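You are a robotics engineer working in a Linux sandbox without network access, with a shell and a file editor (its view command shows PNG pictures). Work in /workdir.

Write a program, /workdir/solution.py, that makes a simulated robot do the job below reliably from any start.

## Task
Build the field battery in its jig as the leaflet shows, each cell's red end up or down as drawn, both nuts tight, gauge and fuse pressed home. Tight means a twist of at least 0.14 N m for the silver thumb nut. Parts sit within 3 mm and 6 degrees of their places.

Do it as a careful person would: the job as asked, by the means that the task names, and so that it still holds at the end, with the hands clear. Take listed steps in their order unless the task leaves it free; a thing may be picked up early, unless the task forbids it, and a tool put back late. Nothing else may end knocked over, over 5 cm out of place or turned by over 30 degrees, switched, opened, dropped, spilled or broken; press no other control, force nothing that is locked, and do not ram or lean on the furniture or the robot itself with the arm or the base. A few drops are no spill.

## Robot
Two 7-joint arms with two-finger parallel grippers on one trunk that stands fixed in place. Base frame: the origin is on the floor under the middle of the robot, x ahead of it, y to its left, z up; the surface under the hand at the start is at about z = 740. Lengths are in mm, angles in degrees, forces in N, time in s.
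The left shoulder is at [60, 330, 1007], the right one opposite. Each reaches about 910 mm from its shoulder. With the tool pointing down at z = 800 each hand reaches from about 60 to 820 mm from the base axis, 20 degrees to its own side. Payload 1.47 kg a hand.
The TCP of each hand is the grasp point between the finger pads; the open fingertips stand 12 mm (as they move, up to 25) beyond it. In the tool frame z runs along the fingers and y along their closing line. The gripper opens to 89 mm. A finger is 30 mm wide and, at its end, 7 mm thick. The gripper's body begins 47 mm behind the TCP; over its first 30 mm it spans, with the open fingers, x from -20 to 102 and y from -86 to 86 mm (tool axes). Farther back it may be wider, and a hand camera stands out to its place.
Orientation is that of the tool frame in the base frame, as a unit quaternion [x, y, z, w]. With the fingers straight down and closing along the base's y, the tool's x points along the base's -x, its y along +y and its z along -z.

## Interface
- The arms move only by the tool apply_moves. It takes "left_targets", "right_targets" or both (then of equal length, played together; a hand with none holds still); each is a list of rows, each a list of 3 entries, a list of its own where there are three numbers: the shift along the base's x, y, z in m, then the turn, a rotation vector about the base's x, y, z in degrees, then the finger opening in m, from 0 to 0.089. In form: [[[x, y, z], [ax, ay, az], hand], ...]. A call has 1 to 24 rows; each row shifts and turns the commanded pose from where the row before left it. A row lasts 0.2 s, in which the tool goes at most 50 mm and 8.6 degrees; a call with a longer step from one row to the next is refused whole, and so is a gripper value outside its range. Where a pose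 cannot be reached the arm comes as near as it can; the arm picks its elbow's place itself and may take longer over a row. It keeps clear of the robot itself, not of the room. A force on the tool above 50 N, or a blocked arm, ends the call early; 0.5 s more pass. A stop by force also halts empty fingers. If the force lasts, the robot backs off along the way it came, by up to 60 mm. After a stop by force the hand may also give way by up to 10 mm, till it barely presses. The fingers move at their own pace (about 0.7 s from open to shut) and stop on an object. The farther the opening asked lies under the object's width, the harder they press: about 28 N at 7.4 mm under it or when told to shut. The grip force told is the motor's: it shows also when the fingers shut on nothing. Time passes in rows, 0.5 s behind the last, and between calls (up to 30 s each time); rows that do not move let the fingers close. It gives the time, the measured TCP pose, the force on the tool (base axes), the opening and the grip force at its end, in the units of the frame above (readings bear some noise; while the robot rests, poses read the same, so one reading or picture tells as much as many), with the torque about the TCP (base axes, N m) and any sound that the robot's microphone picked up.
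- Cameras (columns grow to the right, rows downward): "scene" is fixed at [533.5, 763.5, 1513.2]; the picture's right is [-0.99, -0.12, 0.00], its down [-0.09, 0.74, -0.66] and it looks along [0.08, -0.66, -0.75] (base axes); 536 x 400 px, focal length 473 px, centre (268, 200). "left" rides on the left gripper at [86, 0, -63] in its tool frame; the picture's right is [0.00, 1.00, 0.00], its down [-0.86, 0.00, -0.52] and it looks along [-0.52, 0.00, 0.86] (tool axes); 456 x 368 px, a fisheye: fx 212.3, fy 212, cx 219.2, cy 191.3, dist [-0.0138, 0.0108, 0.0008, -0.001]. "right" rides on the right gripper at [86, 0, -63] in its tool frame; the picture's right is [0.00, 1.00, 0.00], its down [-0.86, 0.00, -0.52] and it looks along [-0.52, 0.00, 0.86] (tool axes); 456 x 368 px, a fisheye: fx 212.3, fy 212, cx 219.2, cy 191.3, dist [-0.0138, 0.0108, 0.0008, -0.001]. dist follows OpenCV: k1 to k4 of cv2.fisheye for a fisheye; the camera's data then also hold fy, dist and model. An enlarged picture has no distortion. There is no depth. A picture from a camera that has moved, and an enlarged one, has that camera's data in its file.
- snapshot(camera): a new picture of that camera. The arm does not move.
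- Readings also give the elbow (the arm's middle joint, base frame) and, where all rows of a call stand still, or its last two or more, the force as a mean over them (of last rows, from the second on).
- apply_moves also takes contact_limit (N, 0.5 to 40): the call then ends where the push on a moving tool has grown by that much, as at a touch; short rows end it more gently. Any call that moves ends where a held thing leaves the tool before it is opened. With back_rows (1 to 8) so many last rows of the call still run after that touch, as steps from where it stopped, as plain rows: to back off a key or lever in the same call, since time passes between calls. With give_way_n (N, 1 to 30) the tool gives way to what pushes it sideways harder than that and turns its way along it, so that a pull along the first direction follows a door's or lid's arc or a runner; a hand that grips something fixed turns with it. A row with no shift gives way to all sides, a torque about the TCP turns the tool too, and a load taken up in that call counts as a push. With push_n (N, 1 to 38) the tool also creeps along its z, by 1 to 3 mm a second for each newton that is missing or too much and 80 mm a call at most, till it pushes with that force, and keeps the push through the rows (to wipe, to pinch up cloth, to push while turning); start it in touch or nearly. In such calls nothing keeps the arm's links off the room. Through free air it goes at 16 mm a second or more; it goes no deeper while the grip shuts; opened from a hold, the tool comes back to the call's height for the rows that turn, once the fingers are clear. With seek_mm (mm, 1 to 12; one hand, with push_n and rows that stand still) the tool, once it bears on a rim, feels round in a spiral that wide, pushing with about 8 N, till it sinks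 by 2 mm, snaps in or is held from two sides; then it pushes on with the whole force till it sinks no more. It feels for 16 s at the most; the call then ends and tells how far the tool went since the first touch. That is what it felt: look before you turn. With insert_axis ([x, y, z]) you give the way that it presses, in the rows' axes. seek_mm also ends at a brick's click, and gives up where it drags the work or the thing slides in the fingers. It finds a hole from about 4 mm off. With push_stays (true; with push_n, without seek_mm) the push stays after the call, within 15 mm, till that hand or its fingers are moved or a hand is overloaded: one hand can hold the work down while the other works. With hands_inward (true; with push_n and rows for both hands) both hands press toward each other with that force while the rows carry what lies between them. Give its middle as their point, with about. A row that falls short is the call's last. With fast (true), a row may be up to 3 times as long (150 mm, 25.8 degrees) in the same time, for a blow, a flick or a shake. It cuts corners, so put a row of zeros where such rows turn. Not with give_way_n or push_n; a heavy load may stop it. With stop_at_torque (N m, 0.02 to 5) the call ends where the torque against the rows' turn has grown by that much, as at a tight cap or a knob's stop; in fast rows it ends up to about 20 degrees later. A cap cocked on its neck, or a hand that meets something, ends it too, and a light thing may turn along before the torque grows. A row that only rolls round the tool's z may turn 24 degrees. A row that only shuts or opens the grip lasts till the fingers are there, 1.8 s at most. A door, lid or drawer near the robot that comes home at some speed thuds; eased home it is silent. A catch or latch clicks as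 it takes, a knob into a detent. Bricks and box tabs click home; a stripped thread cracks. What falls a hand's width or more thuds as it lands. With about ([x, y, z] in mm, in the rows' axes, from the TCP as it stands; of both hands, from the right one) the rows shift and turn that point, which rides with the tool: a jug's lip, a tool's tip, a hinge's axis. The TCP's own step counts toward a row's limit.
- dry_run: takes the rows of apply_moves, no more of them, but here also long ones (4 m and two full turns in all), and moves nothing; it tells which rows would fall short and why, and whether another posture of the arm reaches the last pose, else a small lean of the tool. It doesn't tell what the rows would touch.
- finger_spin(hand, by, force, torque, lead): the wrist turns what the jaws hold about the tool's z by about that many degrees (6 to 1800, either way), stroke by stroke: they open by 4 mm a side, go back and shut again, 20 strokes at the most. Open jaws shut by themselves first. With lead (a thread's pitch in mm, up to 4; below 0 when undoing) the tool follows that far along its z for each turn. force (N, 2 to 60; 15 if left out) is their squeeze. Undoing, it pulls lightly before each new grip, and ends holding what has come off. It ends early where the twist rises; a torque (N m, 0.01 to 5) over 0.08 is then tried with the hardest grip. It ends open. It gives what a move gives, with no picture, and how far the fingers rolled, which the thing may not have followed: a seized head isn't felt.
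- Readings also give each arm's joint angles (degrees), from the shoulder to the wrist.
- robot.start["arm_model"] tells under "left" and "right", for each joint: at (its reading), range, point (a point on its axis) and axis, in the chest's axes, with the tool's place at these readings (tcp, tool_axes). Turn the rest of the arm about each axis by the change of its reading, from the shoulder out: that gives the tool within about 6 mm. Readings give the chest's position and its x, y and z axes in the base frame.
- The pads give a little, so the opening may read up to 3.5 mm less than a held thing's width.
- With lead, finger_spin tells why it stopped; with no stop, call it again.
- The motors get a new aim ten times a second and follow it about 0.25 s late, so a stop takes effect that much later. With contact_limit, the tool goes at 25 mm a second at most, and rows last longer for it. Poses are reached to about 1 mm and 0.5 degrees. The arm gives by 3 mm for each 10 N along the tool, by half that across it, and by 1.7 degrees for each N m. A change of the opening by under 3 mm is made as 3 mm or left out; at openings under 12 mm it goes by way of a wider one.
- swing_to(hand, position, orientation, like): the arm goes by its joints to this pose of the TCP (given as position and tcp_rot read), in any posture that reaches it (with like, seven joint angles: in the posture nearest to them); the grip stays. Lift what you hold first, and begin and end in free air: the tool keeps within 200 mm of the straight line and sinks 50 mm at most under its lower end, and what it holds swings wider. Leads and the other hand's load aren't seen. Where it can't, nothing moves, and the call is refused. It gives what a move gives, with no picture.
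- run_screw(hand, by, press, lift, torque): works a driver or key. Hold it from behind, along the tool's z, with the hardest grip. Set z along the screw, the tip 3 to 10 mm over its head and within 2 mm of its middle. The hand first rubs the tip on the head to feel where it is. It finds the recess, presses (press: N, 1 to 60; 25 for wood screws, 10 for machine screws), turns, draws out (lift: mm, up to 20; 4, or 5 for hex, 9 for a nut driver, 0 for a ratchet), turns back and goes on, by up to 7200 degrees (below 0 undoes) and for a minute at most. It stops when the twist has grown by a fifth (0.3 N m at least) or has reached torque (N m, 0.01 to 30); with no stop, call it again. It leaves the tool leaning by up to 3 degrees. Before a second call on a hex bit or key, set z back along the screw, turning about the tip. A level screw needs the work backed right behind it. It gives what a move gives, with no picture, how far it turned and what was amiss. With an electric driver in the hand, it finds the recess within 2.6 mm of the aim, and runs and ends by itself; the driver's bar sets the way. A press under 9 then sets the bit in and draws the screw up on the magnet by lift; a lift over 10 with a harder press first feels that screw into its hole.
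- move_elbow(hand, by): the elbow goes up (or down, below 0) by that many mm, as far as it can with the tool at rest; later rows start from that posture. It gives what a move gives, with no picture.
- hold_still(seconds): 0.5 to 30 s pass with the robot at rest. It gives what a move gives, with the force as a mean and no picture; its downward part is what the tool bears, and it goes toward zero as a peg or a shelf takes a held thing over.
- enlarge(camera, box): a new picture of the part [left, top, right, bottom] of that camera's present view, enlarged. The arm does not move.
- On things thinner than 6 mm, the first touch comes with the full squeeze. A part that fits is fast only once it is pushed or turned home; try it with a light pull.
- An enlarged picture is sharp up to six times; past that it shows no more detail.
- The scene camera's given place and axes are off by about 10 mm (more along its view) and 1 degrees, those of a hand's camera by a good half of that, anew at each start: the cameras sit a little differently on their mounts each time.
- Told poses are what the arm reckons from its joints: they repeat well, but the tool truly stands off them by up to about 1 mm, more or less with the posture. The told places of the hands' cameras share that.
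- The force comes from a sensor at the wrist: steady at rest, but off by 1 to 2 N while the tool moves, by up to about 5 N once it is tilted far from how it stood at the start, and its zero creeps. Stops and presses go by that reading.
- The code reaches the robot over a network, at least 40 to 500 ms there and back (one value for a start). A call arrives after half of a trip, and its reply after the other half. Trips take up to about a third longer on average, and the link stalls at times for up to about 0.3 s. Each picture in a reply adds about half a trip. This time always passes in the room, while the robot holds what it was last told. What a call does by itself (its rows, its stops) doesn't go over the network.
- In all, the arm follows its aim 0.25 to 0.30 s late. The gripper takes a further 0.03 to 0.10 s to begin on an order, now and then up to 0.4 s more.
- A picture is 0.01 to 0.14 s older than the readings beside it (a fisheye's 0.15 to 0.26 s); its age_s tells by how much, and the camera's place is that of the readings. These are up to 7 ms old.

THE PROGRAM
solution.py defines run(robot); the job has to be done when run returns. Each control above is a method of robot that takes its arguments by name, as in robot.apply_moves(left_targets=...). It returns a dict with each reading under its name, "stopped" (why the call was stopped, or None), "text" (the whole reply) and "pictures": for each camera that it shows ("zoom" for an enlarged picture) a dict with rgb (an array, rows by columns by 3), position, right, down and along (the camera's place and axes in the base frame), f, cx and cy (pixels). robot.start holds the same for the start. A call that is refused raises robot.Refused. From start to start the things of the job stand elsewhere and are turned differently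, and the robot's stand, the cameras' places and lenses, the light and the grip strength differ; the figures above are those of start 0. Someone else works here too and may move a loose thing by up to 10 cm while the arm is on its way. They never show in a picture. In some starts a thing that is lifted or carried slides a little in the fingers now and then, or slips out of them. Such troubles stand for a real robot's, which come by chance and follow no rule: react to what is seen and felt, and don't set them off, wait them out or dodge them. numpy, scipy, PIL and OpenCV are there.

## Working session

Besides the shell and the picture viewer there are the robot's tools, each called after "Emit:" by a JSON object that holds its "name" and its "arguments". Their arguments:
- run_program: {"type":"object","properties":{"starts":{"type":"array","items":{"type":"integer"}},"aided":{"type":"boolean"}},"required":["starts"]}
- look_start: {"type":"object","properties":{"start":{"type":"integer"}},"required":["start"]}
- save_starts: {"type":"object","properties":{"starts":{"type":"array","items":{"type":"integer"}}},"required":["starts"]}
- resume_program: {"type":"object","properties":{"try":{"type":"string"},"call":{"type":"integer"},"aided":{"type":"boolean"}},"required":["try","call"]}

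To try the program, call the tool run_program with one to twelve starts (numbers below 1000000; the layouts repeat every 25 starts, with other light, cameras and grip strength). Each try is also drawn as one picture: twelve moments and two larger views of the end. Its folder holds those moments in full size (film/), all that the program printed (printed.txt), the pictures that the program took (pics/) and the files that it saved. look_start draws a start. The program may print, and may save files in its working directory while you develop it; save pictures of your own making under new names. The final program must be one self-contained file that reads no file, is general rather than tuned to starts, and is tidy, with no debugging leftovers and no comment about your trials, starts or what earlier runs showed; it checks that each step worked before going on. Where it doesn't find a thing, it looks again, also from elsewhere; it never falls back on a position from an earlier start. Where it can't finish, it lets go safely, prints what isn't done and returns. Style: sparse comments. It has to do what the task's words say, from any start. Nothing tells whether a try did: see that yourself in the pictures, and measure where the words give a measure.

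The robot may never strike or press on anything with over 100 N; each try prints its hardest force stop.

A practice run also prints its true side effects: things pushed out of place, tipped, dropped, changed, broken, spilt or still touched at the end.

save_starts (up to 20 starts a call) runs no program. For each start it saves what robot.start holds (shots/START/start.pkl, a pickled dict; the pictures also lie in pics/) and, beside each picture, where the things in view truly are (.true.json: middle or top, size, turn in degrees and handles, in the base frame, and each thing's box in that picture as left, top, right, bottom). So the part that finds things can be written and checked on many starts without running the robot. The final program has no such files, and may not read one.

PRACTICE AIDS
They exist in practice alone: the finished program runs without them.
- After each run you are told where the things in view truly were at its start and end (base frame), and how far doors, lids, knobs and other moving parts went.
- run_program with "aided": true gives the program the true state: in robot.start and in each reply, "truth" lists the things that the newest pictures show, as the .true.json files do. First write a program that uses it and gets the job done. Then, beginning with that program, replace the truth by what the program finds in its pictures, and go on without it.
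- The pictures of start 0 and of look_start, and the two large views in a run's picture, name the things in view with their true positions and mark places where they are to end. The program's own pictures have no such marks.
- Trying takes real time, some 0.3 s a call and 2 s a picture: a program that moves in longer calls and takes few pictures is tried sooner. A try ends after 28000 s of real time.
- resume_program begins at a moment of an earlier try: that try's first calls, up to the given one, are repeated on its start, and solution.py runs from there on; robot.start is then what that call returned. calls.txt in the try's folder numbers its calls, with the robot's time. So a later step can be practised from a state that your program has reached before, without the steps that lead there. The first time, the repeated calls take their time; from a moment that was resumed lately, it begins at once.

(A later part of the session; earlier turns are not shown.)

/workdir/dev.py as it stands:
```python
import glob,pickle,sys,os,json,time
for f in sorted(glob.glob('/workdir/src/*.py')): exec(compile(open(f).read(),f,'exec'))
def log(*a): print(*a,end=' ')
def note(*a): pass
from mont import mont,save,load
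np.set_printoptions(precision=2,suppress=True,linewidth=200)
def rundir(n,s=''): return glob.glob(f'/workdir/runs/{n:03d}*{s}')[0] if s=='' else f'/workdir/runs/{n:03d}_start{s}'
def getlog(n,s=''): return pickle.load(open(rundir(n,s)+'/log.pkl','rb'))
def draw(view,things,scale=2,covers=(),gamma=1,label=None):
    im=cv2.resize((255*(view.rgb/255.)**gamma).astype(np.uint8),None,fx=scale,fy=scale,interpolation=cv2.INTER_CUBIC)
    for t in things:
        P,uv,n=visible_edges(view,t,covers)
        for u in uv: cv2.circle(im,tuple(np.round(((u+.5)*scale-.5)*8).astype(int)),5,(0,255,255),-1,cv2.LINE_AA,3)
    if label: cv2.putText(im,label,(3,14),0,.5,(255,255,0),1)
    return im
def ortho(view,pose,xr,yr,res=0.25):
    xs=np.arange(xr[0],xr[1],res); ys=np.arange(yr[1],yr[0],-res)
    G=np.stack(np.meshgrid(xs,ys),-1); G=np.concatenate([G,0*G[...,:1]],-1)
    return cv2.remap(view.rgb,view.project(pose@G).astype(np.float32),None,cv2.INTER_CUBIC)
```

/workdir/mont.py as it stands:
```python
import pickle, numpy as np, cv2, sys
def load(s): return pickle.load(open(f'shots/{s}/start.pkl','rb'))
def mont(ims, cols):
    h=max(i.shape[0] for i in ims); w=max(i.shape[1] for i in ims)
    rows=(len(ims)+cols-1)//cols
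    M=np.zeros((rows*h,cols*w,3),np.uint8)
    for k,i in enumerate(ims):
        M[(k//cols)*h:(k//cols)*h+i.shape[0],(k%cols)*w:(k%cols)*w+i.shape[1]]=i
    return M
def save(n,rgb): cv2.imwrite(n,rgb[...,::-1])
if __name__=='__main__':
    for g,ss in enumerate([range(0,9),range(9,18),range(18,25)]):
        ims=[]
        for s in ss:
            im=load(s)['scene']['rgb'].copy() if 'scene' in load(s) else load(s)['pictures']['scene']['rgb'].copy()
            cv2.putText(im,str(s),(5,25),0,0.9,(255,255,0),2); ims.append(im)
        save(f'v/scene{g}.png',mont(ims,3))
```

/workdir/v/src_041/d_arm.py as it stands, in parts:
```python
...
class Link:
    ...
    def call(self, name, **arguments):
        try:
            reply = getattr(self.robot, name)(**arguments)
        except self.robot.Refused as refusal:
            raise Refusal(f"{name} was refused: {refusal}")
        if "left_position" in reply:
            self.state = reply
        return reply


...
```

Emit:
{"name": "run_program", "arguments": {"starts": [106,125,126,127,128,129,130,131,132,133,134,135]}}

```text
start 106: the program ran to its end; ended at 1587 s after 835 calls; force stops 0; side effects: none; picture: runs/041_start106/film.png
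truly, at the start (base frame, mm): lithium cell middle [460.0, 159.0, 772.0], turned -73.0 degrees; lithium cell middle [732.0, 152.0, 772.0], turned -79.0 degrees; lithium cell middle [613.0, 146.0, 778.0], turned -96.0 degrees; lithium cell middle [781.0, 92.0, 772.0], turned 46.0 degrees; lithium cell middle [562.0, 168.0, 778.0], turned 14.0 degrees; lithium cell middle [599.0, 250.0, 772.0], turned -145.0 degrees; lithium cell middle [780.0, 136.0, 772.0], turned 14.0 degrees; lithium cell middle [648.0, 94.0, 778.0], turned -96.0 degrees; orange frame middle [531.0, -89.0, 749.0], turned -100.0 degrees; red contact block middle [409.0, -269.0, 747.0], turned 106.0 degrees; blue contact block middle [494.0, -288.0, 747.0], turned -79.0 degrees; black contact block middle [489.0, -375.0, 747.0], turned 171.0 degrees; pack lid middle [447.0, -74.0, 749.0], turned -103.0 degrees; silver thumb nut middle [516.0, 202.0, 746.0], turned 64.0 degrees; silver thumb nut middle [646.0, 28.0, 746.0], turned -50.0 degrees; pack fuse middle [376.0, -117.0, 743.0], turned 178.0 degrees
truly, at the end (base frame, mm): lithium cell middle [684.0, -71.0, 780.0], turned -43.0 degrees; lithium cell middle [654.0, -65.0, 780.0], turned -79.0 degrees; lithium cell middle [646.0, -100.0, 780.0], turned -96.0 degrees; lithium cell middle [630.0, -170.0, 780.0], turned 168.0 degrees; lithium cell middle [669.0, -142.0, 780.0], turned -10.0 degrees; lithium cell middle [638.0, -135.0, 780.0], turned -145.0 degrees; lithium cell middle [661.0, -177.0, 780.0], turned -100.0 degrees; lithium cell middle [676.0, -107.0, 780.0], turned -51.0 degrees; orange frame middle [657.0, -121.0, 809.0], turned -103.0 degrees; red contact block middle [669.0, -68.0, 820.0], turned 77.0 degrees; blue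 contact block middle [657.0, -120.0, 820.0], turned 77.0 degrees; black contact block middle [646.0, -173.0, 820.0], turned -103.0 degrees; pack lid middle [657.0, -121.0, 836.0], turned -103.0 degrees; silver thumb nut middle [676.0, -37.0, 843.0], turned -24.0 degrees; silver thumb nut middle [638.0, -205.0, 843.0], turned -39.0 degrees; pack fuse middle [665.0, -86.0, 848.0], turned 76.0 degrees
The battery is built.

start 125: the program ran to its end; ended at 1633 s after 806 calls; force stops 0; side effects: none; picture: runs/041_start125/film.png
truly, at the start (base frame, mm): lithium cell middle [728.0, 320.0, 772.0], turned -81.0 degrees; lithium cell middle [597.0, 223.0, 772.0], turned -92.0 degrees; lithium cell middle [616.0, 334.0, 778.0], turned -103.0 degrees; lithium cell middle [635.0, 460.0, 772.0], turned 95.0 degrees; lithium cell middle [745.0, 393.0, 772.0], turned 82.0 degrees; lithium cell middle [704.0, 415.0, 772.0], turned 4.0 degrees; lithium cell middle [864.0, 378.0, 772.0], turned 31.0 degrees; lithium cell middle [644.0, 279.0, 778.0], turned -103.0 degrees; orange frame middle [573.0, 91.0, 749.0], turned 88.0 degrees; red contact block middle [580.0, -56.0, 747.0], turned -78.0 degrees; blue contact block middle [560.0, -175.0, 747.0], turned -167.0 degrees; black contact block middle [386.0, -144.0, 747.0], turned 109.0 degrees; pack lid middle [478.0, 65.0, 749.0], turned -104.0 degrees; silver thumb nut middle [657.0, 218.0, 746.0], turned 39.0 degrees; silver thumb nut middle [604.0, 417.0, 746.0], turned -116.0 degrees; pack fuse middle [494.0, -72.0, 743.0], turned -104.0 degrees
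truly, at the end (base frame, mm): lithium cell middle [718.0, 58.0, 780.0], turned -124.0 degrees; lithium cell middle [734.0, 128.0, 780.0], turned -137.0 degrees; lithium cell middle [726.0, 93.0, 780.0], turned -177.0 degrees; lithium cell middle [704.0, 135.0, 780.0], turned 67.0 degrees; lithium cell middle [710.0, 22.0, 780.0], turned 135.0 degrees; lithium cell middle [680.0, 29.0, 780.0], turned -162.0 degrees; lithium cell middle [696.0, 99.0, 780.0], turned -118.0 degrees; orange frame middle [707.0, 78.0, 809.0], turned 77.0 degrees; red contact block middle [720.0, 131.0, 820.0], turned -103.0 degrees; blue contact block middle [708.0, 78.0, 820.0], turned -103.0 degrees; black contact block middle [696.0, 26.0, 820.0], turned 77.0 degrees; pack lid middle [708.0, 79.0, 836.0], turned -103.0 degrees; silver thumb nut middle [688.0, -5.0, 843.0], turned 20.0 degrees; silver thumb nut middle [726.0, 162.0, 843.0], turned 179.0 degrees; pack fuse middle [715.0, 113.0, 848.0], turned 77.0 degrees; charge gauge module middle [703.0, 57.0, 848.0], turned -101.0 degrees
The battery is built.

start 126: the program ran to its end; ended at 1913 s after 933 calls; force stops 0; side effects: pack gauge on the floor; picture: runs/041_start126/film.png
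truly, at the start (base frame, mm): lithium cell middle [299.0, 684.0, 772.0], turned 122.0 degrees; lithium cell middle [310.0, 382.0, 772.0], turned -52.0 degrees; lithium cell middle [354.0, 537.0, 778.0], turned -59.0 degrees; lithium cell middle [571.0, 721.0, 772.0], turned 107.0 degrees; lithium cell middle [357.0, 440.0, 772.0], turned -122.0 degrees; lithium cell middle [364.0, 664.0, 772.0], turned -73.0 degrees; lithium cell middle [205.0, 600.0, 772.0], turned -61.0 degrees; lithium cell middle [413.0, 516.0, 778.0], turned -59.0 degrees; orange frame middle [480.0, 347.0, 749.0], turned -58.0 degrees; red contact block middle [496.0, 67.0, 747.0], turned 43.0 degrees; blue contact block middle [642.0, 154.0, 747.0], turned -149.0 degrees; black contact block middle [545.0, 137.0, 747.0], turned -39.0 degrees; pack lid middle [432.0, 278.0, 749.0], turned -52.0 degrees; silver thumb nut middle [461.0, 649.0, 746.0], turned 180.0 degrees; silver thumb nut middle [321.0, 611.0, 746.0], turned 81.0 degrees; charge gauge module middle [577.0, 222.0, 749.0], turned -95.0 degrees
truly, at the end (base frame, mm): lithium cell middle [544.0, 452.0, 780.0], turned 105.0 degrees; lithium cell middle [628.0, 377.0, 780.0], turned 132.0 degrees; lithium cell middle [590.0, 437.0, 780.0], turned -135.0 degrees; lithium cell middle [570.0, 468.0, 780.0], turned 62.0 degrees; lithium cell middle [582.0, 391.0, 780.0], turned -108.0 degrees; lithium cell middle [608.0, 407.0, 780.0], turned -136.0 degrees; lithium cell middle [601.0, 360.0, 780.0], turned -70.0 degrees; lithium cell middle [563.0, 421.0, 780.0], turned -60.0 degrees; orange frame middle [586.0, 414.0, 809.0], turned -58.0 degrees; red contact block middle [558.0, 460.0, 820.0], turned 122.0 degrees; blue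 contact block middle [586.0, 414.0, 820.0], turned 122.0 degrees; black contact block middle [615.0, 368.0, 820.0], turned -58.0 degrees; pack lid middle [586.0, 414.0, 836.0], turned -58.0 degrees; silver thumb nut middle [631.0, 341.0, 843.0], turned 139.0 degrees; silver thumb nut middle [540.0, 487.0, 843.0], turned 4.0 degrees; pack fuse middle [826.0, 235.0, 743.0], turned -2.0 degrees
Stopped: there is no way to bring a gauge to its place. Not done: gauge, fuse, the last look.

start 127: the program ran to its end; ended at 1445 s after 855 calls; force stops 0; side effects: none; picture: runs/041_start127/film.png
truly, at the start (base frame, mm): lithium cell middle [741.0, 180.0, 772.0], turned -153.0 degrees; lithium cell middle [796.0, 276.0, 772.0], turned -5.0 degrees; lithium cell middle [616.0, 234.0, 778.0], turned -103.0 degrees; lithium cell middle [866.0, 198.0, 772.0], turned 121.0 degrees; lithium cell middle [781.0, 187.0, 772.0], turned 53.0 degrees; lithium cell middle [495.0, -119.0, 772.0], turned 158.0 degrees; lithium cell middle [492.0, 244.0, 772.0], turned -31.0 degrees; lithium cell middle [644.0, 179.0, 778.0], turned -103.0 degrees; orange frame middle [584.0, 4.0, 749.0], turned -101.0 degrees; red contact block middle [593.0, -146.0, 747.0], turned 159.0 degrees; blue contact block middle [509.0, -193.0, 747.0], turned -74.0 degrees; black contact block middle [425.0, -156.0, 747.0], turned -112.0 degrees; pack lid middle [497.0, 26.0, 749.0], turned -103.0 degrees; silver thumb nut middle [696.0, 328.0, 746.0], turned 170.0 degrees; silver thumb nut middle [595.0, 364.0, 746.0], turned 21.0 degrees; pack fuse middle [554.0, -312.0, 743.0], turned 27.0 degrees
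truly, at the end (base frame, mm): lithium cell middle [704.0, 34.0, 780.0], turned -153.0 degrees; lithium cell middle [710.0, -78.0, 780.0], turned 9.0 degrees; lithium cell middle [696.0, 0.0, 780.0], turned -103.0 degrees; lithium cell middle [680.0, -71.0, 780.0], turned 93.0 degrees; lithium cell middle [688.0, -36.0, 780.0], turned 53.0 degrees; lithium cell middle [719.0, -42.0, 780.0], turned 158.0 degrees; lithium cell middle [734.0, 28.0, 780.0], turned -31.0 degrees; lithium cell middle [726.0, -7.0, 780.0], turned -88.0 degrees; orange frame middle [707.0, -21.0, 809.0], turned -103.0 degrees; red contact block middle [720.0, 31.0, 820.0], turned -102.0 degrees; blue contact block middle [708.0, -21.0, 820.0], turned -103.0 degrees; black contact block middle [696.0, -74.0, 820.0], turned -103.0 degrees; pack lid middle [707.0, -22.0, 836.0], turned -103.0 degrees; silver thumb nut middle [688.0, -106.0, 843.0], turned 153.0 degrees; silver thumb nut middle [726.0, 62.0, 843.0], turned -45.0 degrees; pack fuse middle [715.0, 13.0, 848.0], turned 77.0 degrees
The battery is built.

start 128: the program ran to its end; ended at 1498 s after 867 calls; force stops 0; side effects: none; picture: runs/041_start128/film.png
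truly, at the start (base frame, mm): lithium cell middle [546.0, 346.0, 772.0], turned -102.0 degrees; lithium cell middle [641.0, 318.0, 772.0], turned -140.0 degrees; lithium cell middle [618.0, 229.0, 778.0], turned -100.0 degrees; lithium cell middle [736.0, 188.0, 772.0], turned -173.0 degrees; lithium cell middle [845.0, 282.0, 772.0], turned -129.0 degrees; lithium cell middle [482.0, 188.0, 772.0], turned 83.0 degrees; lithium cell middle [697.0, 328.0, 772.0], turned -17.0 degrees; lithium cell middle [649.0, 175.0, 778.0], turned -100.0 degrees; orange frame middle [585.0, 6.0, 749.0], turned -103.0 degrees; red contact block middle [610.0, -140.0, 747.0], turned 9.0 degrees; blue contact block middle [542.0, -237.0, 747.0], turned 55.0 degrees; black contact block middle [451.0, -142.0, 747.0], turned -27.0 degrees; pack lid middle [509.0, 37.0, 749.0], turned -95.0 degrees; silver thumb nut middle [712.0, 147.0, 746.0], turned -160.0 degrees; silver thumb nut middle [792.0, 291.0, 746.0], turned 25.0 degrees; pack fuse middle [423.0, -240.0, 743.0], turned 78.0 degrees
truly, at the end (base frame, mm): lithium cell middle [704.0, 35.0, 780.0], turned -117.0 degrees; lithium cell middle [710.0, -78.0, 780.0], turned -81.0 degrees; lithium cell middle [696.0, 0.0, 780.0], turned -100.0 degrees; lithium cell middle [718.0, -42.0, 780.0], turned 172.0 degrees; lithium cell middle [680.0, -70.0, 780.0], turned 28.0 degrees; lithium cell middle [734.0, 28.0, 780.0], turned 82.0 degrees; lithium cell middle [688.0, -35.0, 780.0], turned -33.0 degrees; lithium cell middle [726.0, -7.0, 780.0], turned -85.0 degrees; orange frame middle [707.0, -21.0, 809.0], turned -103.0 degrees; red contact block middle [720.0, 32.0, 820.0], turned 77.0 degrees; blue contact block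 middle [708.0, -21.0, 820.0], turned 77.0 degrees; black contact block middle [695.0, -73.0, 820.0], turned 77.0 degrees; pack lid middle [707.0, -22.0, 836.0], turned -103.0 degrees; silver thumb nut middle [726.0, 63.0, 843.0], turned 121.0 degrees; silver thumb nut middle [688.0, -105.0, 843.0], turned 8.0 degrees; pack fuse middle [715.0, 13.0, 848.0], turned 77.0 degrees
The battery is built.

start 129: the program ran to its end; ended at 1637 s after 830 calls; force stops 0; side effects: none; picture: runs/041_start129/film.png
truly, at the start (base frame, mm): lithium cell middle [566.0, 306.0, 772.0], turned 35.0 degrees; lithium cell middle [746.0, 159.0, 772.0], turned 44.0 degrees; lithium cell middle [616.0, 234.0, 778.0], turned -90.0 degrees; lithium cell middle [740.0, 310.0, 772.0], turned -146.0 degrees; lithium cell middle [517.0, 284.0, 772.0], turned 113.0 degrees; lithium cell middle [456.0, -105.0, 772.0], turned 24.0 degrees; lithium cell middle [606.0, 134.0, 772.0], turned -96.0 degrees; lithium cell middle [656.0, 186.0, 778.0], turned -90.0 degrees; orange frame middle [585.0, 7.0, 749.0], turned -103.0 degrees; red contact block middle [675.0, 121.0, 747.0], turned 80.0 degrees; blue contact block middle [472.0, -293.0, 747.0], turned 75.0 degrees; black contact block middle [457.0, -178.0, 747.0], turned 10.0 degrees; pack lid middle [497.0, 26.0, 749.0], turned -103.0 degrees; silver thumb nut middle [736.0, 253.0, 746.0], turned 87.0 degrees; silver thumb nut middle [824.0, 222.0, 746.0], turned -3.0 degrees; pack fuse middle [557.0, -242.0, 743.0], turned -55.0 degrees
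truly, at the end (base frame, mm): lithium cell middle [711.0, -76.0, 780.0], turned 98.0 degrees; lithium cell middle [705.0, 35.0, 780.0], turned 43.0 degrees; lithium cell middle [697.0, 0.0, 780.0], turned -90.0 degrees; lithium cell middle [689.0, -34.0, 780.0], turned -161.0 degrees; lithium cell middle [680.0, -70.0, 780.0], turned -78.0 degrees; lithium cell middle [735.0, 29.0, 780.0], turned 39.0 degrees; lithium cell middle [719.0, -41.0, 780.0], turned -111.0 degrees; lithium cell middle [726.0, -6.0, 780.0], turned -60.0 degrees; orange frame middle [708.0, -21.0, 809.0], turned -103.0 degrees; red contact block middle [720.0, 31.0, 820.0], turned 77.0 degrees; blue contact block middle [708.0, -21.0, 820.0], turned 77.0 degrees; black contact block middle [696.0, -73.0, 820.0], turned 77.0 degrees; pack lid middle [708.0, -21.0, 836.0], turned -103.0 degrees; silver thumb nut middle [726.0, 64.0, 843.0], turned 27.0 degrees; silver thumb nut middle [689.0, -104.0, 843.0], turned 1.0 degrees; pack fuse middle [716.0, 14.0, 848.0], turned 77.0 degrees
The battery is built.

start 130: the program ran to its end; ended at 1778 s after 905 calls; force stops 0; side effects: none; picture: runs/041_start130/film.png
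truly, at the start (base frame, mm): lithium cell middle [905.0, 195.0, 772.0], turned -48.0 degrees; lithium cell middle [678.0, 327.0, 772.0], turned 154.0 degrees; lithium cell middle [615.0, 248.0, 778.0], turned -93.0 degrees; lithium cell middle [485.0, 231.0, 772.0], turned -49.0 degrees; lithium cell middle [559.0, 365.0, 772.0], turned -160.0 degrees; lithium cell middle [721.0, 215.0, 772.0], turned -127.0 degrees; lithium cell middle [642.0, 130.0, 772.0], turned 33.0 degrees; lithium cell middle [653.0, 199.0, 778.0], turned -93.0 degrees; orange frame middle [570.0, 12.0, 749.0], turned -87.0 degrees; red contact block middle [434.0, -187.0, 747.0], turned 99.0 degrees; blue contact block middle [552.0, -177.0, 747.0], turned 68.0 degrees; black contact block middle [436.0, -262.0, 747.0], turned -84.0 degrees; pack lid middle [497.0, 26.0, 749.0], turned -103.0 degrees; silver thumb nut middle [820.0, 237.0, 746.0], turned -17.0 degrees; silver thumb nut middle [721.0, 317.0, 746.0], turned -49.0 degrees; pack fuse middle [622.0, -123.0, 743.0], turned 128.0 degrees
truly, at the end (base frame, mm): lithium cell middle [680.0, -70.0, 780.0], turned 35.0 degrees; lithium cell middle [688.0, -36.0, 780.0], turned 136.0 degrees; lithium cell middle [696.0, 0.0, 780.0], turned -93.0 degrees; lithium cell middle [735.0, 28.0, 780.0], turned -48.0 degrees; lithium cell middle [704.0, 35.0, 780.0], turned -179.0 degrees; lithium cell middle [710.0, -77.0, 780.0], turned -108.0 degrees; lithium cell middle [719.0, -42.0, 780.0], turned 33.0 degrees; lithium cell middle [726.0, -7.0, 780.0], turned -63.0 degrees; orange frame middle [707.0, -21.0, 809.0], turned -103.0 degrees; red contact block middle [719.0, 31.0, 820.0], turned 77.0 degrees; blue contact block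 middle [708.0, -21.0, 820.0], turned 77.0 degrees; black contact block middle [695.0, -74.0, 820.0], turned -103.0 degrees; pack lid middle [708.0, -21.0, 836.0], turned -103.0 degrees; silver thumb nut middle [688.0, -105.0, 843.0], turned -30.0 degrees; silver thumb nut middle [726.0, 63.0, 843.0], turned -148.0 degrees; pack fuse middle [716.0, 14.0, 848.0], turned 77.0 degrees
The battery is built.

start 131: the program ran to its end; ended at 1361 s after 797 calls; force stops 0; side effects: none; picture: runs/041_start131/film.png
truly, at the start (base frame, mm): lithium cell middle [460.0, 159.0, 772.0], turned -73.0 degrees; lithium cell middle [732.0, 152.0, 772.0], turned -79.0 degrees; lithium cell middle [613.0, 146.0, 778.0], turned -96.0 degrees; lithium cell middle [781.0, 92.0, 772.0], turned 46.0 degrees; lithium cell middle [562.0, 168.0, 778.0], turned 14.0 degrees; lithium cell middle [599.0, 250.0, 772.0], turned -145.0 degrees; lithium cell middle [780.0, 136.0, 772.0], turned 14.0 degrees; lithium cell middle [648.0, 94.0, 778.0], turned -96.0 degrees; orange frame middle [531.0, -89.0, 749.0], turned -100.0 degrees; red contact block middle [409.0, -269.0, 747.0], turned 106.0 degrees; blue contact block middle [494.0, -288.0, 747.0], turned -79.0 degrees; black contact block middle [489.0, -375.0, 747.0], turned 171.0 degrees; pack lid middle [447.0, -74.0, 749.0], turned -103.0 degrees; silver thumb nut middle [516.0, 202.0, 746.0], turned 64.0 degrees; silver thumb nut middle [646.0, 28.0, 746.0], turned -50.0 degrees; pack fuse middle [376.0, -117.0, 743.0], turned 178.0 degrees
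truly, at the end (base frame, mm): lithium cell middle [685.0, -71.0, 780.0], turned -43.0 degrees; lithium cell middle [654.0, -64.0, 780.0], turned -79.0 degrees; lithium cell middle [646.0, -100.0, 780.0], turned -96.0 degrees; lithium cell middle [630.0, -169.0, 780.0], turned 169.0 degrees; lithium cell middle [669.0, -142.0, 780.0], turned -1.0 degrees; lithium cell middle [639.0, -135.0, 780.0], turned -145.0 degrees; lithium cell middle [661.0, -176.0, 780.0], turned -100.0 degrees; lithium cell middle [677.0, -106.0, 780.0], turned -50.0 degrees; orange frame middle [658.0, -120.0, 809.0], turned -103.0 degrees; red contact block middle [670.0, -67.0, 820.0], turned 77.0 degrees; blue contact block middle [658.0, -120.0, 820.0], turned 77.0 degrees; black contact block middle [646.0, -172.0, 820.0], turned -103.0 degrees; pack lid middle [658.0, -121.0, 836.0], turned -103.0 degrees; silver thumb nut middle [676.0, -36.0, 843.0], turned -18.0 degrees; silver thumb nut middle [639.0, -204.0, 843.0], turned -35.0 degrees; pack fuse middle [666.0, -85.0, 848.0], turned 77.0 degrees
The battery is built.

start 132: the program ran to its end; ended at 1521 s after 845 calls; force stops 0; side effects: none; picture: runs/041_start132/film.png
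truly, at the start (base frame, mm): lithium cell middle [562.0, 158.0, 772.0], turned -65.0 degrees; lithium cell middle [681.0, 140.0, 772.0], turned -24.0 degrees; lithium cell middle [575.0, 88.0, 778.0], turned -102.0 degrees; lithium cell middle [617.0, -25.0, 772.0], turned 24.0 degrees; lithium cell middle [683.0, 70.0, 772.0], turned -12.0 degrees; lithium cell middle [508.0, 199.0, 772.0], turned 170.0 degrees; lithium cell middle [783.0, 124.0, 772.0], turned 65.0 degrees; lithium cell middle [604.0, 32.0, 778.0], turned -102.0 degrees; orange frame middle [539.0, -145.0, 749.0], turned -103.0 degrees; red contact block middle [509.0, -296.0, 747.0], turned -167.0 degrees; blue contact block middle [485.0, -397.0, 747.0], turned -46.0 degrees; black contact block middle [433.0, -305.0, 747.0], turned 134.0 degrees; pack lid middle [453.0, -143.0, 749.0], turned -98.0 degrees; silver thumb nut middle [669.0, 12.0, 746.0], turned -145.0 degrees; silver thumb nut middle [789.0, 64.0, 746.0], turned -128.0 degrees; pack fuse middle [366.0, -246.0, 743.0], turned 87.0 degrees
truly, at the end (base frame, mm): lithium cell middle [669.0, -192.0, 780.0], turned -95.0 degrees; lithium cell middle [660.0, -228.0, 780.0], turned 73.0 degrees; lithium cell middle [646.0, -150.0, 780.0], turned -147.0 degrees; lithium cell middle [685.0, -122.0, 780.0], turned 69.0 degrees; lithium cell middle [638.0, -186.0, 780.0], turned -57.0 degrees; lithium cell middle [654.0, -116.0, 780.0], turned 110.0 degrees; lithium cell middle [630.0, -220.0, 780.0], turned -120.0 degrees; lithium cell middle [676.0, -157.0, 780.0], turned -73.0 degrees; orange frame middle [658.0, -171.0, 809.0], turned -103.0 degrees; red contact block middle [669.0, -118.0, 820.0], turned -103.0 degrees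; blue contact block middle [658.0, -171.0, 820.0], turned 77.0 degrees; black contact block middle [646.0, -224.0, 820.0], turned -103.0 degrees; pack lid middle [658.0, -171.0, 836.0], turned -103.0 degrees; silver thumb nut middle [676.0, -87.0, 843.0], turned 122.0 degrees; silver thumb nut middle [639.0, -255.0, 843.0], turned -156.0 degrees; pack fuse middle [666.0, -136.0, 848.0], turned 77.0 degrees
The battery is built.

start 133: the program ran to its end; ended at 1715 s after 965 calls; force stops 0; side effects: none; picture: runs/041_start133/film.png
truly, at the start (base frame, mm): lithium cell middle [494.0, 140.0, 772.0], turned -6.0 degrees; lithium cell middle [636.0, 254.0, 772.0], turned 88.0 degrees; lithium cell middle [613.0, 185.0, 778.0], turned -99.0 degrees; lithium cell middle [594.0, 95.0, 772.0], turned 123.0 degrees; lithium cell middle [605.0, 291.0, 772.0], turned 113.0 degrees; lithium cell middle [738.0, 144.0, 772.0], turned 143.0 degrees; lithium cell middle [675.0, 256.0, 772.0], turned -80.0 degrees; lithium cell middle [645.0, 131.0, 778.0], turned -99.0 degrees; orange frame middle [587.0, -43.0, 749.0], turned -98.0 degrees; red contact block middle [472.0, -176.0, 747.0], turned -62.0 degrees; blue contact block middle [499.0, -267.0, 747.0], turned 107.0 degrees; black contact block middle [411.0, -252.0, 747.0], turned 160.0 degrees; pack lid middle [497.0, -24.0, 749.0], turned -103.0 degrees; silver thumb nut middle [822.0, 180.0, 746.0], turned -23.0 degrees; silver thumb nut middle [587.0, -189.0, 746.0], turned 80.0 degrees; pack fuse middle [587.0, -267.0, 743.0], turned 105.0 degrees
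truly, at the end (base frame, mm): lithium cell middle [711.0, -127.0, 780.0], turned 101.0 degrees; lithium cell middle [689.0, -85.0, 780.0], turned 73.0 degrees; lithium cell middle [697.0, -50.0, 780.0], turned -99.0 degrees; lithium cell middle [735.0, -21.0, 780.0], turned 123.0 degrees; lithium cell middle [719.0, -91.0, 780.0], turned 98.0 degrees; lithium cell middle [704.0, -14.0, 780.0], turned 143.0 degrees; lithium cell middle [680.0, -120.0, 780.0], turned 55.0 degrees; lithium cell middle [726.0, -56.0, 780.0], turned -69.0 degrees; orange frame middle [708.0, -70.0, 809.0], turned -103.0 degrees; red contact block middle [720.0, -17.0, 820.0], turned -103.0 degrees; blue contact block middle [708.0, -70.0, 820.0], turned -103.0 degrees; black contact block middle [696.0, -123.0, 820.0], turned -103.0 degrees; pack lid middle [708.0, -71.0, 836.0], turned -103.0 degrees; silver thumb nut middle [689.0, -154.0, 843.0], turned -47.0 degrees; silver thumb nut middle [726.0, 14.0, 843.0], turned 56.0 degrees; pack fuse middle [715.0, -36.0, 848.0], turned -103.0 degrees
The battery is built.

start 134: the program ran to its end; ended at 1782 s after 956 calls; force stops 0; side effects: none; picture: runs/041_start134/film.png
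truly, at the start (base frame, mm): lithium cell middle [709.0, 299.0, 772.0], turned -137.0 degrees; lithium cell middle [709.0, 140.0, 772.0], turned 104.0 degrees; lithium cell middle [616.0, 234.0, 778.0], turned -103.0 degrees; lithium cell middle [836.0, 284.0, 772.0], turned 102.0 degrees; lithium cell middle [550.0, 391.0, 772.0], turned -98.0 degrees; lithium cell middle [701.0, 245.0, 772.0], turned 39.0 degrees; lithium cell middle [797.0, 270.0, 772.0], turned -88.0 degrees; lithium cell middle [644.0, 179.0, 778.0], turned -103.0 degrees; orange frame middle [578.0, 24.0, 749.0], turned -92.0 degrees; red contact block middle [534.0, -273.0, 747.0], turned 65.0 degrees; blue contact block middle [586.0, -132.0, 747.0], turned -96.0 degrees; black contact block middle [453.0, -151.0, 747.0], turned 47.0 degrees; pack lid middle [497.0, 26.0, 749.0], turned -103.0 degrees; silver thumb nut middle [574.0, 318.0, 746.0], turned -87.0 degrees; silver thumb nut middle [761.0, 169.0, 746.0], turned -72.0 degrees; pack fuse middle [453.0, -220.0, 743.0], turned 114.0 degrees
truly, at the end (base frame, mm): lithium cell middle [735.0, 28.0, 780.0], turned 148.0 degrees; lithium cell middle [680.0, -71.0, 780.0], turned -50.0 degrees; lithium cell middle [696.0, 0.0, 780.0], turned -101.0 degrees; lithium cell middle [689.0, -35.0, 780.0], turned 87.0 degrees; lithium cell middle [711.0, -77.0, 780.0], turned 60.0 degrees; lithium cell middle [705.0, 35.0, 780.0], turned 39.0 degrees; lithium cell middle [719.0, -42.0, 780.0], turned -133.0 degrees; lithium cell middle [726.0, -6.0, 780.0], turned -87.0 degrees; orange frame middle [708.0, -21.0, 809.0], turned -103.0 degrees; red contact block middle [720.0, 32.0, 820.0], turned 77.0 degrees; blue contact block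 middle [708.0, -21.0, 820.0], turned -103.0 degrees; black contact block middle [696.0, -74.0, 820.0], turned 77.0 degrees; pack lid middle [708.0, -21.0, 836.0], turned -103.0 degrees; silver thumb nut middle [689.0, -105.0, 843.0], turned -108.0 degrees; silver thumb nut middle [726.0, 63.0, 843.0], turned -93.0 degrees; pack fuse middle [716.0, 14.0, 848.0], turned 76.0 degrees
The battery is built.

start 135: the program ran to its end; ended at 1785 s after 922 calls; force stops 0; side effects: none; picture: runs/041_start135/film.png
truly, at the start (base frame, mm): lithium cell middle [590.0, 343.0, 772.0], turned -53.0 degrees; lithium cell middle [558.0, 186.0, 772.0], turned -73.0 degrees; lithium cell middle [683.0, 263.0, 778.0], turned -68.0 degrees; lithium cell middle [621.0, 119.0, 772.0], turned -176.0 degrees; lithium cell middle [683.0, 127.0, 772.0], turned -130.0 degrees; lithium cell middle [515.0, 207.0, 772.0], turned -156.0 degrees; lithium cell middle [668.0, 387.0, 772.0], turned -13.0 degrees; lithium cell middle [738.0, 233.0, 778.0], turned -68.0 degrees; orange frame middle [583.0, -10.0, 749.0], turned -93.0 degrees; red contact block middle [432.0, -147.0, 747.0], turned -10.0 degrees; blue contact block middle [547.0, -189.0, 747.0], turned -69.0 degrees; black contact block middle [440.0, -253.0, 747.0], turned -81.0 degrees; pack lid middle [492.0, 3.0, 749.0], turned -102.0 degrees; silver thumb nut middle [796.0, 195.0, 746.0], turned -112.0 degrees; silver thumb nut middle [750.0, 121.0, 746.0], turned -78.0 degrees; pack fuse middle [619.0, -148.0, 743.0], turned -70.0 degrees
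truly, at the end (base frame, mm): lithium cell middle [705.0, 36.0, 780.0], turned -68.0 degrees; lithium cell middle [680.0, -70.0, 780.0], turned 110.0 degrees; lithium cell middle [696.0, 0.0, 780.0], turned -68.0 degrees; lithium cell middle [719.0, -42.0, 780.0], turned -176.0 degrees; lithium cell middle [735.0, 29.0, 780.0], turned -116.0 degrees; lithium cell middle [688.0, -34.0, 780.0], turned 159.0 degrees; lithium cell middle [711.0, -77.0, 780.0], turned 150.0 degrees; lithium cell middle [727.0, -6.0, 780.0], turned -129.0 degrees; orange frame middle [708.0, -20.0, 809.0], turned -103.0 degrees; red contact block middle [720.0, 32.0, 820.0], turned 77.0 degrees; blue contact block middle [708.0, -20.0, 820.0], turned 77.0 degrees; black contact block middle [696.0, -73.0, 820.0], turned -103.0 degrees; pack lid middle [708.0, -21.0, 836.0], turned -103.0 degrees; silver thumb nut middle [726.0, 63.0, 843.0], turned -152.0 degrees; silver thumb nut middle [689.0, -104.0, 843.0], turned -51.0 degrees; pack fuse middle [716.0, 14.0, 848.0], turned 78.0 degrees
The battery is built.
```

```bash
cd /workdir; cp solution.py v/solution_041.py; ls runs/041_start126 runs/041_start126/film; ls runs/041_start126/pics | grep png | tail -130 | tr '\n' ' '; sed -n 690,790p runs/041_start126/calls.txt | tr '\n' ';'
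```

```text
runs/041_start126:
calls.txt
film
film.png
pics
printed.txt
solution.py

runs/041_start126/film:
00_0s.png
01_34s.png
02_127s.png
03_183s.png
04_290s.png
05_455s.png
06_628s.png
07_970s.png
08_1143s.png
09_1342s.png
10_1658s.png
11_1913s.png
498_zoom.png 503_zoom.png 505_zoom.png 512_zoom.png 514_zoom.png 516_zoom.png 577_zoom.png 579_zoom.png 644_zoom.png 646_zoom.png 706_zoom.png 708_zoom.png 723_zoom.png 725_zoom.png 742_zoom.png 744_zoom.png 746_zoom.png 751_zoom.png 756_zoom.png 758_zoom.png 760_zoom.png 762_zoom.png 765_zoom.png 767_zoom.png 769_zoom.png 771_zoom.png 773_zoom.png 775_zoom.png 777_zoom.png 779_zoom.png 781_zoom.png 783_zoom.png 785_zoom.png 787_zoom.png 789_zoom.png 791_zoom.png 793_zoom.png 796_zoom.png 798_zoom.png 800_zoom.png 802_zoom.png 804_zoom.png 806_zoom.png 808_zoom.png 810_zoom.png 812_zoom.png 814_zoom.png 816_zoom.png 818_zoom.png 820_zoom.png 822_zoom.png 825_zoom.png 828_zoom.png 830_zoom.png 832_zoom.png 834_zoom.png 836_zoom.png 838_zoom.png 840_zoom.png 842_zoom.png 844_zoom.png 846_zoom.png 848_zoom.png 850_zoom.png 852_zoom.png 854_zoom.png 856_zoom.png 858_zoom.png 861_zoom.png 863_zoom.png 865_zoom.png 867_zoom.png 869_zoom.png 871_zoom.png 873_zoom.png 875_zoom.png 877_zoom.png 879_zoom.png 881_zoom.png 883_zoom.png 885_zoom.png 888_zoom.png 890_zoom.png 893_zoom.png 895_zoom.png 897_zoom.png 899_zoom.png 902_zoom.png 904_zoom.png 906_zoom.png 908_zoom.png 910_zoom.png 912_zoom.png 914_zoom.png 916_zoom.png 918_zoom.png 920_zoom.png 922_zoom.png 924_zoom.png 926_zoom.png 928_zoom.png 931_zoom.png 933_zoom.png 935_zoom.png 937_zoom.png 939_zoom.png 941_zoom.png 943_zoom.png 945_zoom.png 947_zoom.png 949_zoom.png 951_zoom.png 953_zoom.png 955_zoom.png 957_zoom.png 959_zoom.png 961_zoom.png 964_zoom.png 966_zoom.png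 969_zoom.png 971_zoom.png 973_zoom.png 975_zoom.png 978_zoom.png 980_zoom.png 982_zoom.png 984_zoom.png 986_zoom.png 988_zoom.png 990_zoom.png 690 1297.7 s apply_moves;691 1297.8 s enlarge;692 1299.9 s apply_moves;693 1300.0 s enlarge;694 1301.7 s apply_moves;695 1302.7 s apply_moves;696 1304.0 s apply_moves;697 1305.0 s apply_moves;698 1305.1 s enlarge;699 1306.5 s apply_moves;700 1308.4 s apply_moves;701 1309.8 s apply_moves;702 1312.3 s apply_moves;703 1312.4 s enlarge;704 1316.4 s apply_moves;705 1316.5 s enlarge;706 1327.7 s apply_moves;707 1327.8 s enlarge;708 1331.3 s apply_moves;709 1331.4 s enlarge;710 1341.6 s apply_moves;711 1341.8 s enlarge;712 1345.5 s apply_moves;713 1345.6 s enlarge;714 1349.8 s apply_moves;715 1349.9 s enlarge;716 1353.4 s apply_moves;717 1353.5 s enlarge;718 1356.6 s apply_moves;719 1356.7 s enlarge;720 1360.5 s apply_moves;721 1360.5 s enlarge;722 1363.7 s apply_moves;723 1363.8 s enlarge;724 1368.3 s apply_moves;725 1368.4 s enlarge;726 1374.0 s apply_moves;727 1374.1 s enlarge;728 1378.6 s apply_moves;729 1378.7 s enlarge;730 1382.9 s apply_moves;731 1383.0 s enlarge;732 1387.1 s apply_moves;733 1387.2 s enlarge;734 1395.2 s apply_moves;735 1395.3 s enlarge;736 1399.5 s apply_moves;737 1399.5 s enlarge;738 1409.9 s apply_moves;739 1410.0 s enlarge;740 1414.5 s apply_moves;741 1414.6 s enlarge;742 1424.3 s apply_moves;743 1424.4 s enlarge;744 1428.2 s apply_moves;745 1428.3 s enlarge;746 1437.1 s apply_moves;747 1437.3 s enlarge;748 1442.0 s apply_moves;749 1442.1 s enlarge;750 1447.5 s apply_moves;751 1447.5 s enlarge;752 1451.1 s apply_moves;753 1451.2 s enlarge;754 1454.2 s apply_moves;755 1454.3 s enlarge;756 1458.0 s apply_moves;757 1458.1 s enlarge;758 1461.2 s apply_moves;759 1461.3 s enlarge;760 1466.3 s apply_moves;761 1466.4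 s enlarge;762 1471.9 s apply_moves;763 1472.0 s enlarge;764 1476.2 s apply_moves;765 1476.3 s enlarge;766 1479.8 s apply_moves;767 1479.9 s enlarge;768 1483.6 s swing_to;769 1484.8 s apply_moves;770 1484.9 s enlarge;771 1492.6 s apply_moves;772 1492.7 s enlarge;773 1496.8 s apply_moves;774 1497.0 s enlarge;775 1505.9 s apply_moves;776 1506.0 s enlarge;777 1510.5 s apply_moves;778 1510.6 s enlarge;779 1519.0 s apply_moves;780 1519.0 s enlarge;781 1522.8 s apply_moves;782 1522.9 s enlarge;783 1531.9 s apply_moves;784 1532.0 s enlarge;785 1535.8 s apply_moves;786 1535.8 s enlarge;787 1540.0 s apply_moves;788 1540.1 s enlarge;789 1543.6 s apply_moves;790 1543.7 s enlarge;
```

View /workdir/runs/041_start126/film.png

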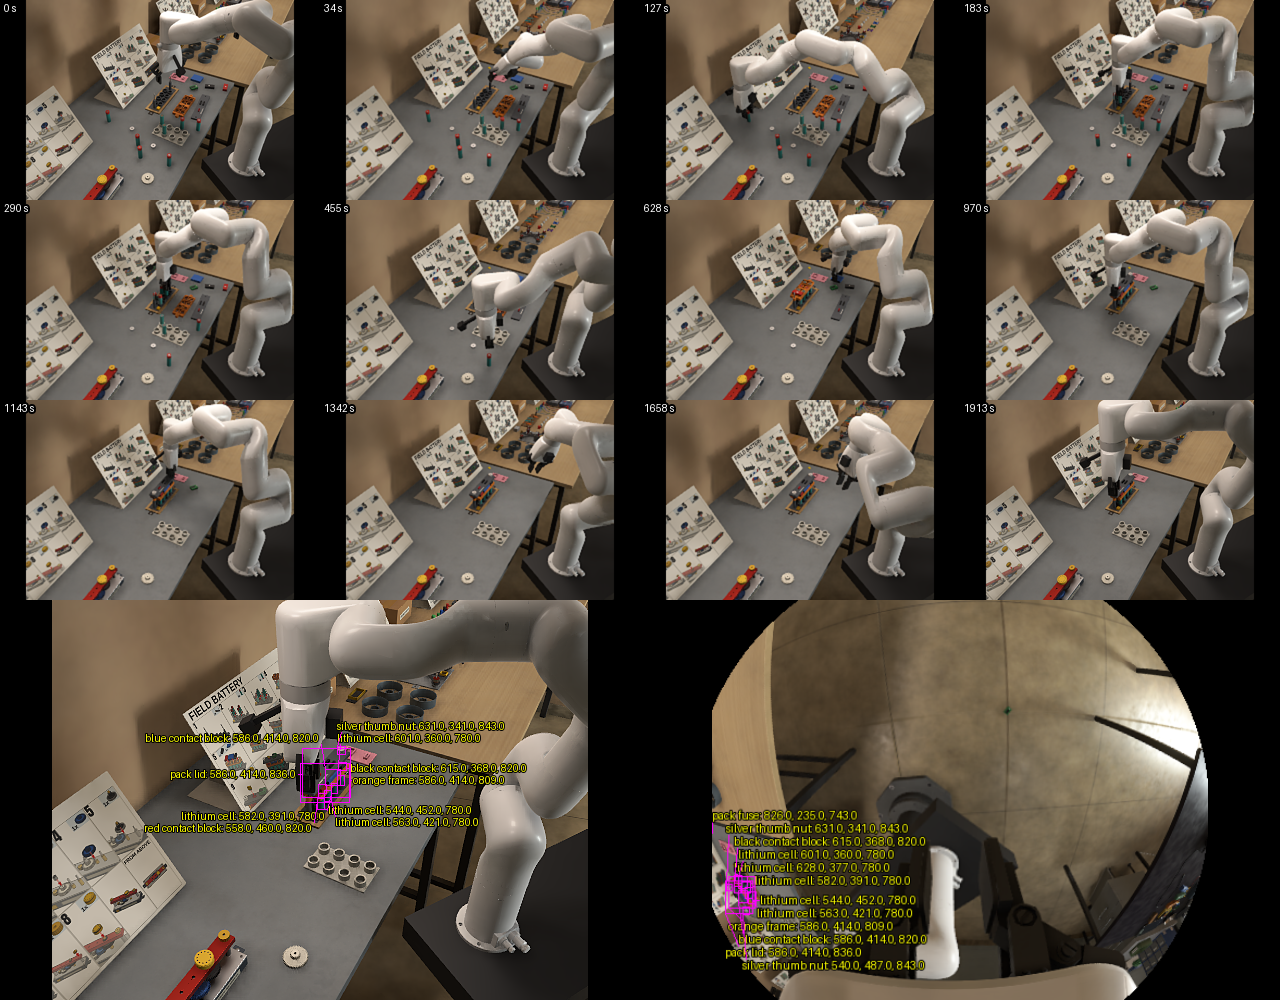

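```bash
cd /workdir; cat > t66.py <<'E'
from dev import *
d='runs/041_start126/pics/'
ims=[]
for n in (742,744,746,751,756,758,760,762):
    im=cv2.imread(f'{d}{n}_zoom.png')[...,::-1].copy(); j=json.load(open(f'{d}{n}_zoom.json')); cv2.putText(im,str(n),(3,14),0,.5,(255,255,0),1); ims.append(cv2.resize(im,None,fx=.8,fy=.8)); print(n,j.get('position'),j.get('along'))
save('v/z.png',mont(ims,4))
E
python t66.py; sed -n 684,706p runs/041_start126/calls.txt | tr '\n' ';'
```

```text
742 [663.1, 214.7, 956.3] [-0.5163, 0.0443, -0.8552]
744 [661.5, 213.5, 850.4] [-0.5168, 0.0486, -0.8546]
746 [661.5, 213.4, 833.0] [-0.5165, 0.0484, -0.855]
751 [661.7, 214.1, 830.4] [-0.5171, 0.0441, -0.8548]
756 [530.4, 292.3, 1079.9] [-0.0245, 0.1256, -0.9918]
758 [450.4, 441.5, 1040.2] [0.3678, -0.4975, -0.7856]
760 [543.3, 141.2, 1080.3] [-0.0918, 0.2942, -0.9513]
762 [449.0, 214.0, 1040.6] [0.2765, -0.1323, -0.9519]
684 1284.7 s apply_moves;685 1285.8 s apply_moves;686 1288.1 s apply_moves;687 1289.1 s apply_moves;688 1292.0 s apply_moves;689 1292.1 s enlarge;690 1297.7 s apply_moves;691 1297.8 s enlarge;692 1299.9 s apply_moves;693 1300.0 s enlarge;694 1301.7 s apply_moves;695 1302.7 s apply_moves;696 1304.0 s apply_moves;697 1305.0 s apply_moves;698 1305.1 s enlarge;699 1306.5 s apply_moves;700 1308.4 s apply_moves;701 1309.8 s apply_moves;702 1312.3 s apply_moves;703 1312.4 s enlarge;704 1316.4 s apply_moves;705 1316.5 s enlarge;706 1327.7 s apply_moves;
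```

View /workdir/v/z.png

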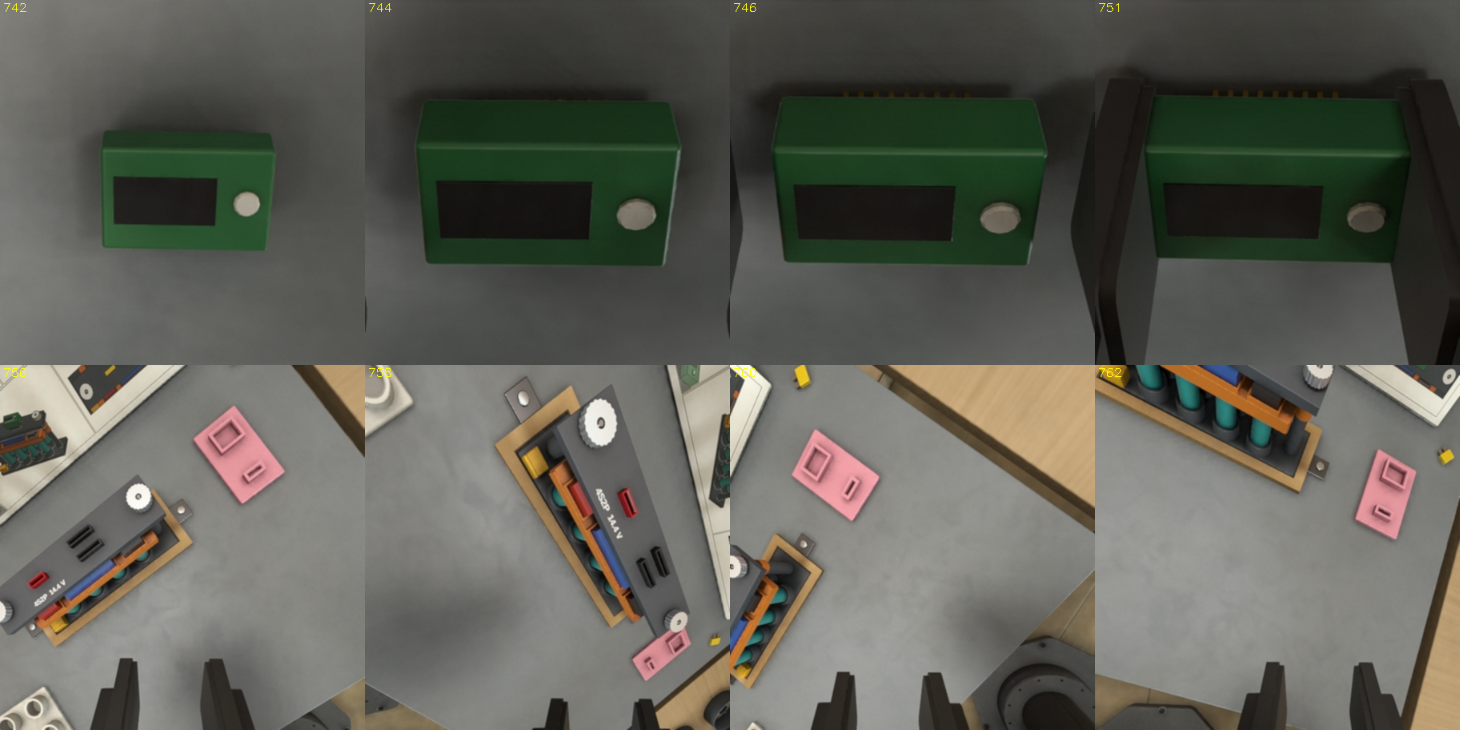

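```bash
cd /workdir; cat t57.py; cat > t67.py <<'E'
from dev import *
A,B=[],[]
for s in [106]+list(range(125,136)):
    fs=sorted((f for f in glob.glob(f'runs/041_start{s}/pics/*_zoom.png')),key=lambda f:int(f.split('/')[-1].split('_')[0]))
    def rd(f,k,l):
        im=cv2.imread(f)[...,::-1]; im=(255*(im/255.)**.7).astype(np.uint8); im=cv2.resize(im,None,fx=k,fy=k,interpolation=cv2.INTER_AREA); cv2.putText(im,l,(3,14),0,.5,(255,255,0),1); return im
    pick=None
    for f in fs[40:]:
        h=cv2.cvtColor(cv2.imread(f),cv2.COLOR_BGR2HSV).astype(float); H=2*h[...,0]; S=h[...,1]/255; V=h[...,2]
        orange=((abs(H-23)<9)&(S>.62)&(V>50)).mean(); teal=((abs(H-172)<22)&(S>.3)&(V>25)).mean()
        if orange>.05 and teal>.012: pick=f; break
    A.append(rd(pick or fs[0],.85,f'{s}'))
    if s!=126: B+=[rd(f,.42,f'{s}') for f in fs[-4:]]
save('v/z.png',mont(A,4)); save('v/y.png',mont(B,8))
E
python t67.py
```

```text
from an import *
import re
ims=[];ims2=[]
for d in sorted(glob.glob(f'runs/{int(sys.argv[1]):03d}_*')):
    s=int(d.split('start')[-1]); r=Run(int(sys.argv[1]),s); J=Pose(*r.marks[0]['state']['frame'])
    a,b=[[m['n'] for m in r.marks if m['tag']==t][0] for t in('step9','step10')]
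    jig=TH(r.marks[0]['state']['fixed'][0])
    ns=[f['views'][0] for f in r.fits if f['after'][0]=='jig' and a<f['at']<b]
    v=r.view(ns[0]); im=ortho(v,jig.pose.shifted(Z*73),(-105,105),(-45,45),0.5); cv2.putText(im,str(s),(3,14),0,.5,(255,255,0),1); ims.append((255*(im/255.)**.75).astype(np.uint8))
    v=r.view(list(r.V)[-2]); im=cv2.resize(draw(v,[],1,gamma=.7),(300,300)); cv2.putText(im,str(s),(3,14),0,.5,(255,255,0),1); ims2.append(im)
    g=[f for f in r.fits if f['after'][0]=='gauge'][-2:]
    print(s,[( (jig.pose.inv@TH(f['after']).pose).p.round(1).tolist()) for f in g][:1],r.log['text'][-26:],[c['n'] for c in r.calls.values() if 'leant' in c.get('reply',{}).get('text','')],'clicks',sum('click' in c.get('reply',{}).get('text','') for c in r.calls.values()))
save('v/z.png',mont(ims,3)); save('v/y.png',mont(ims2,4))
```

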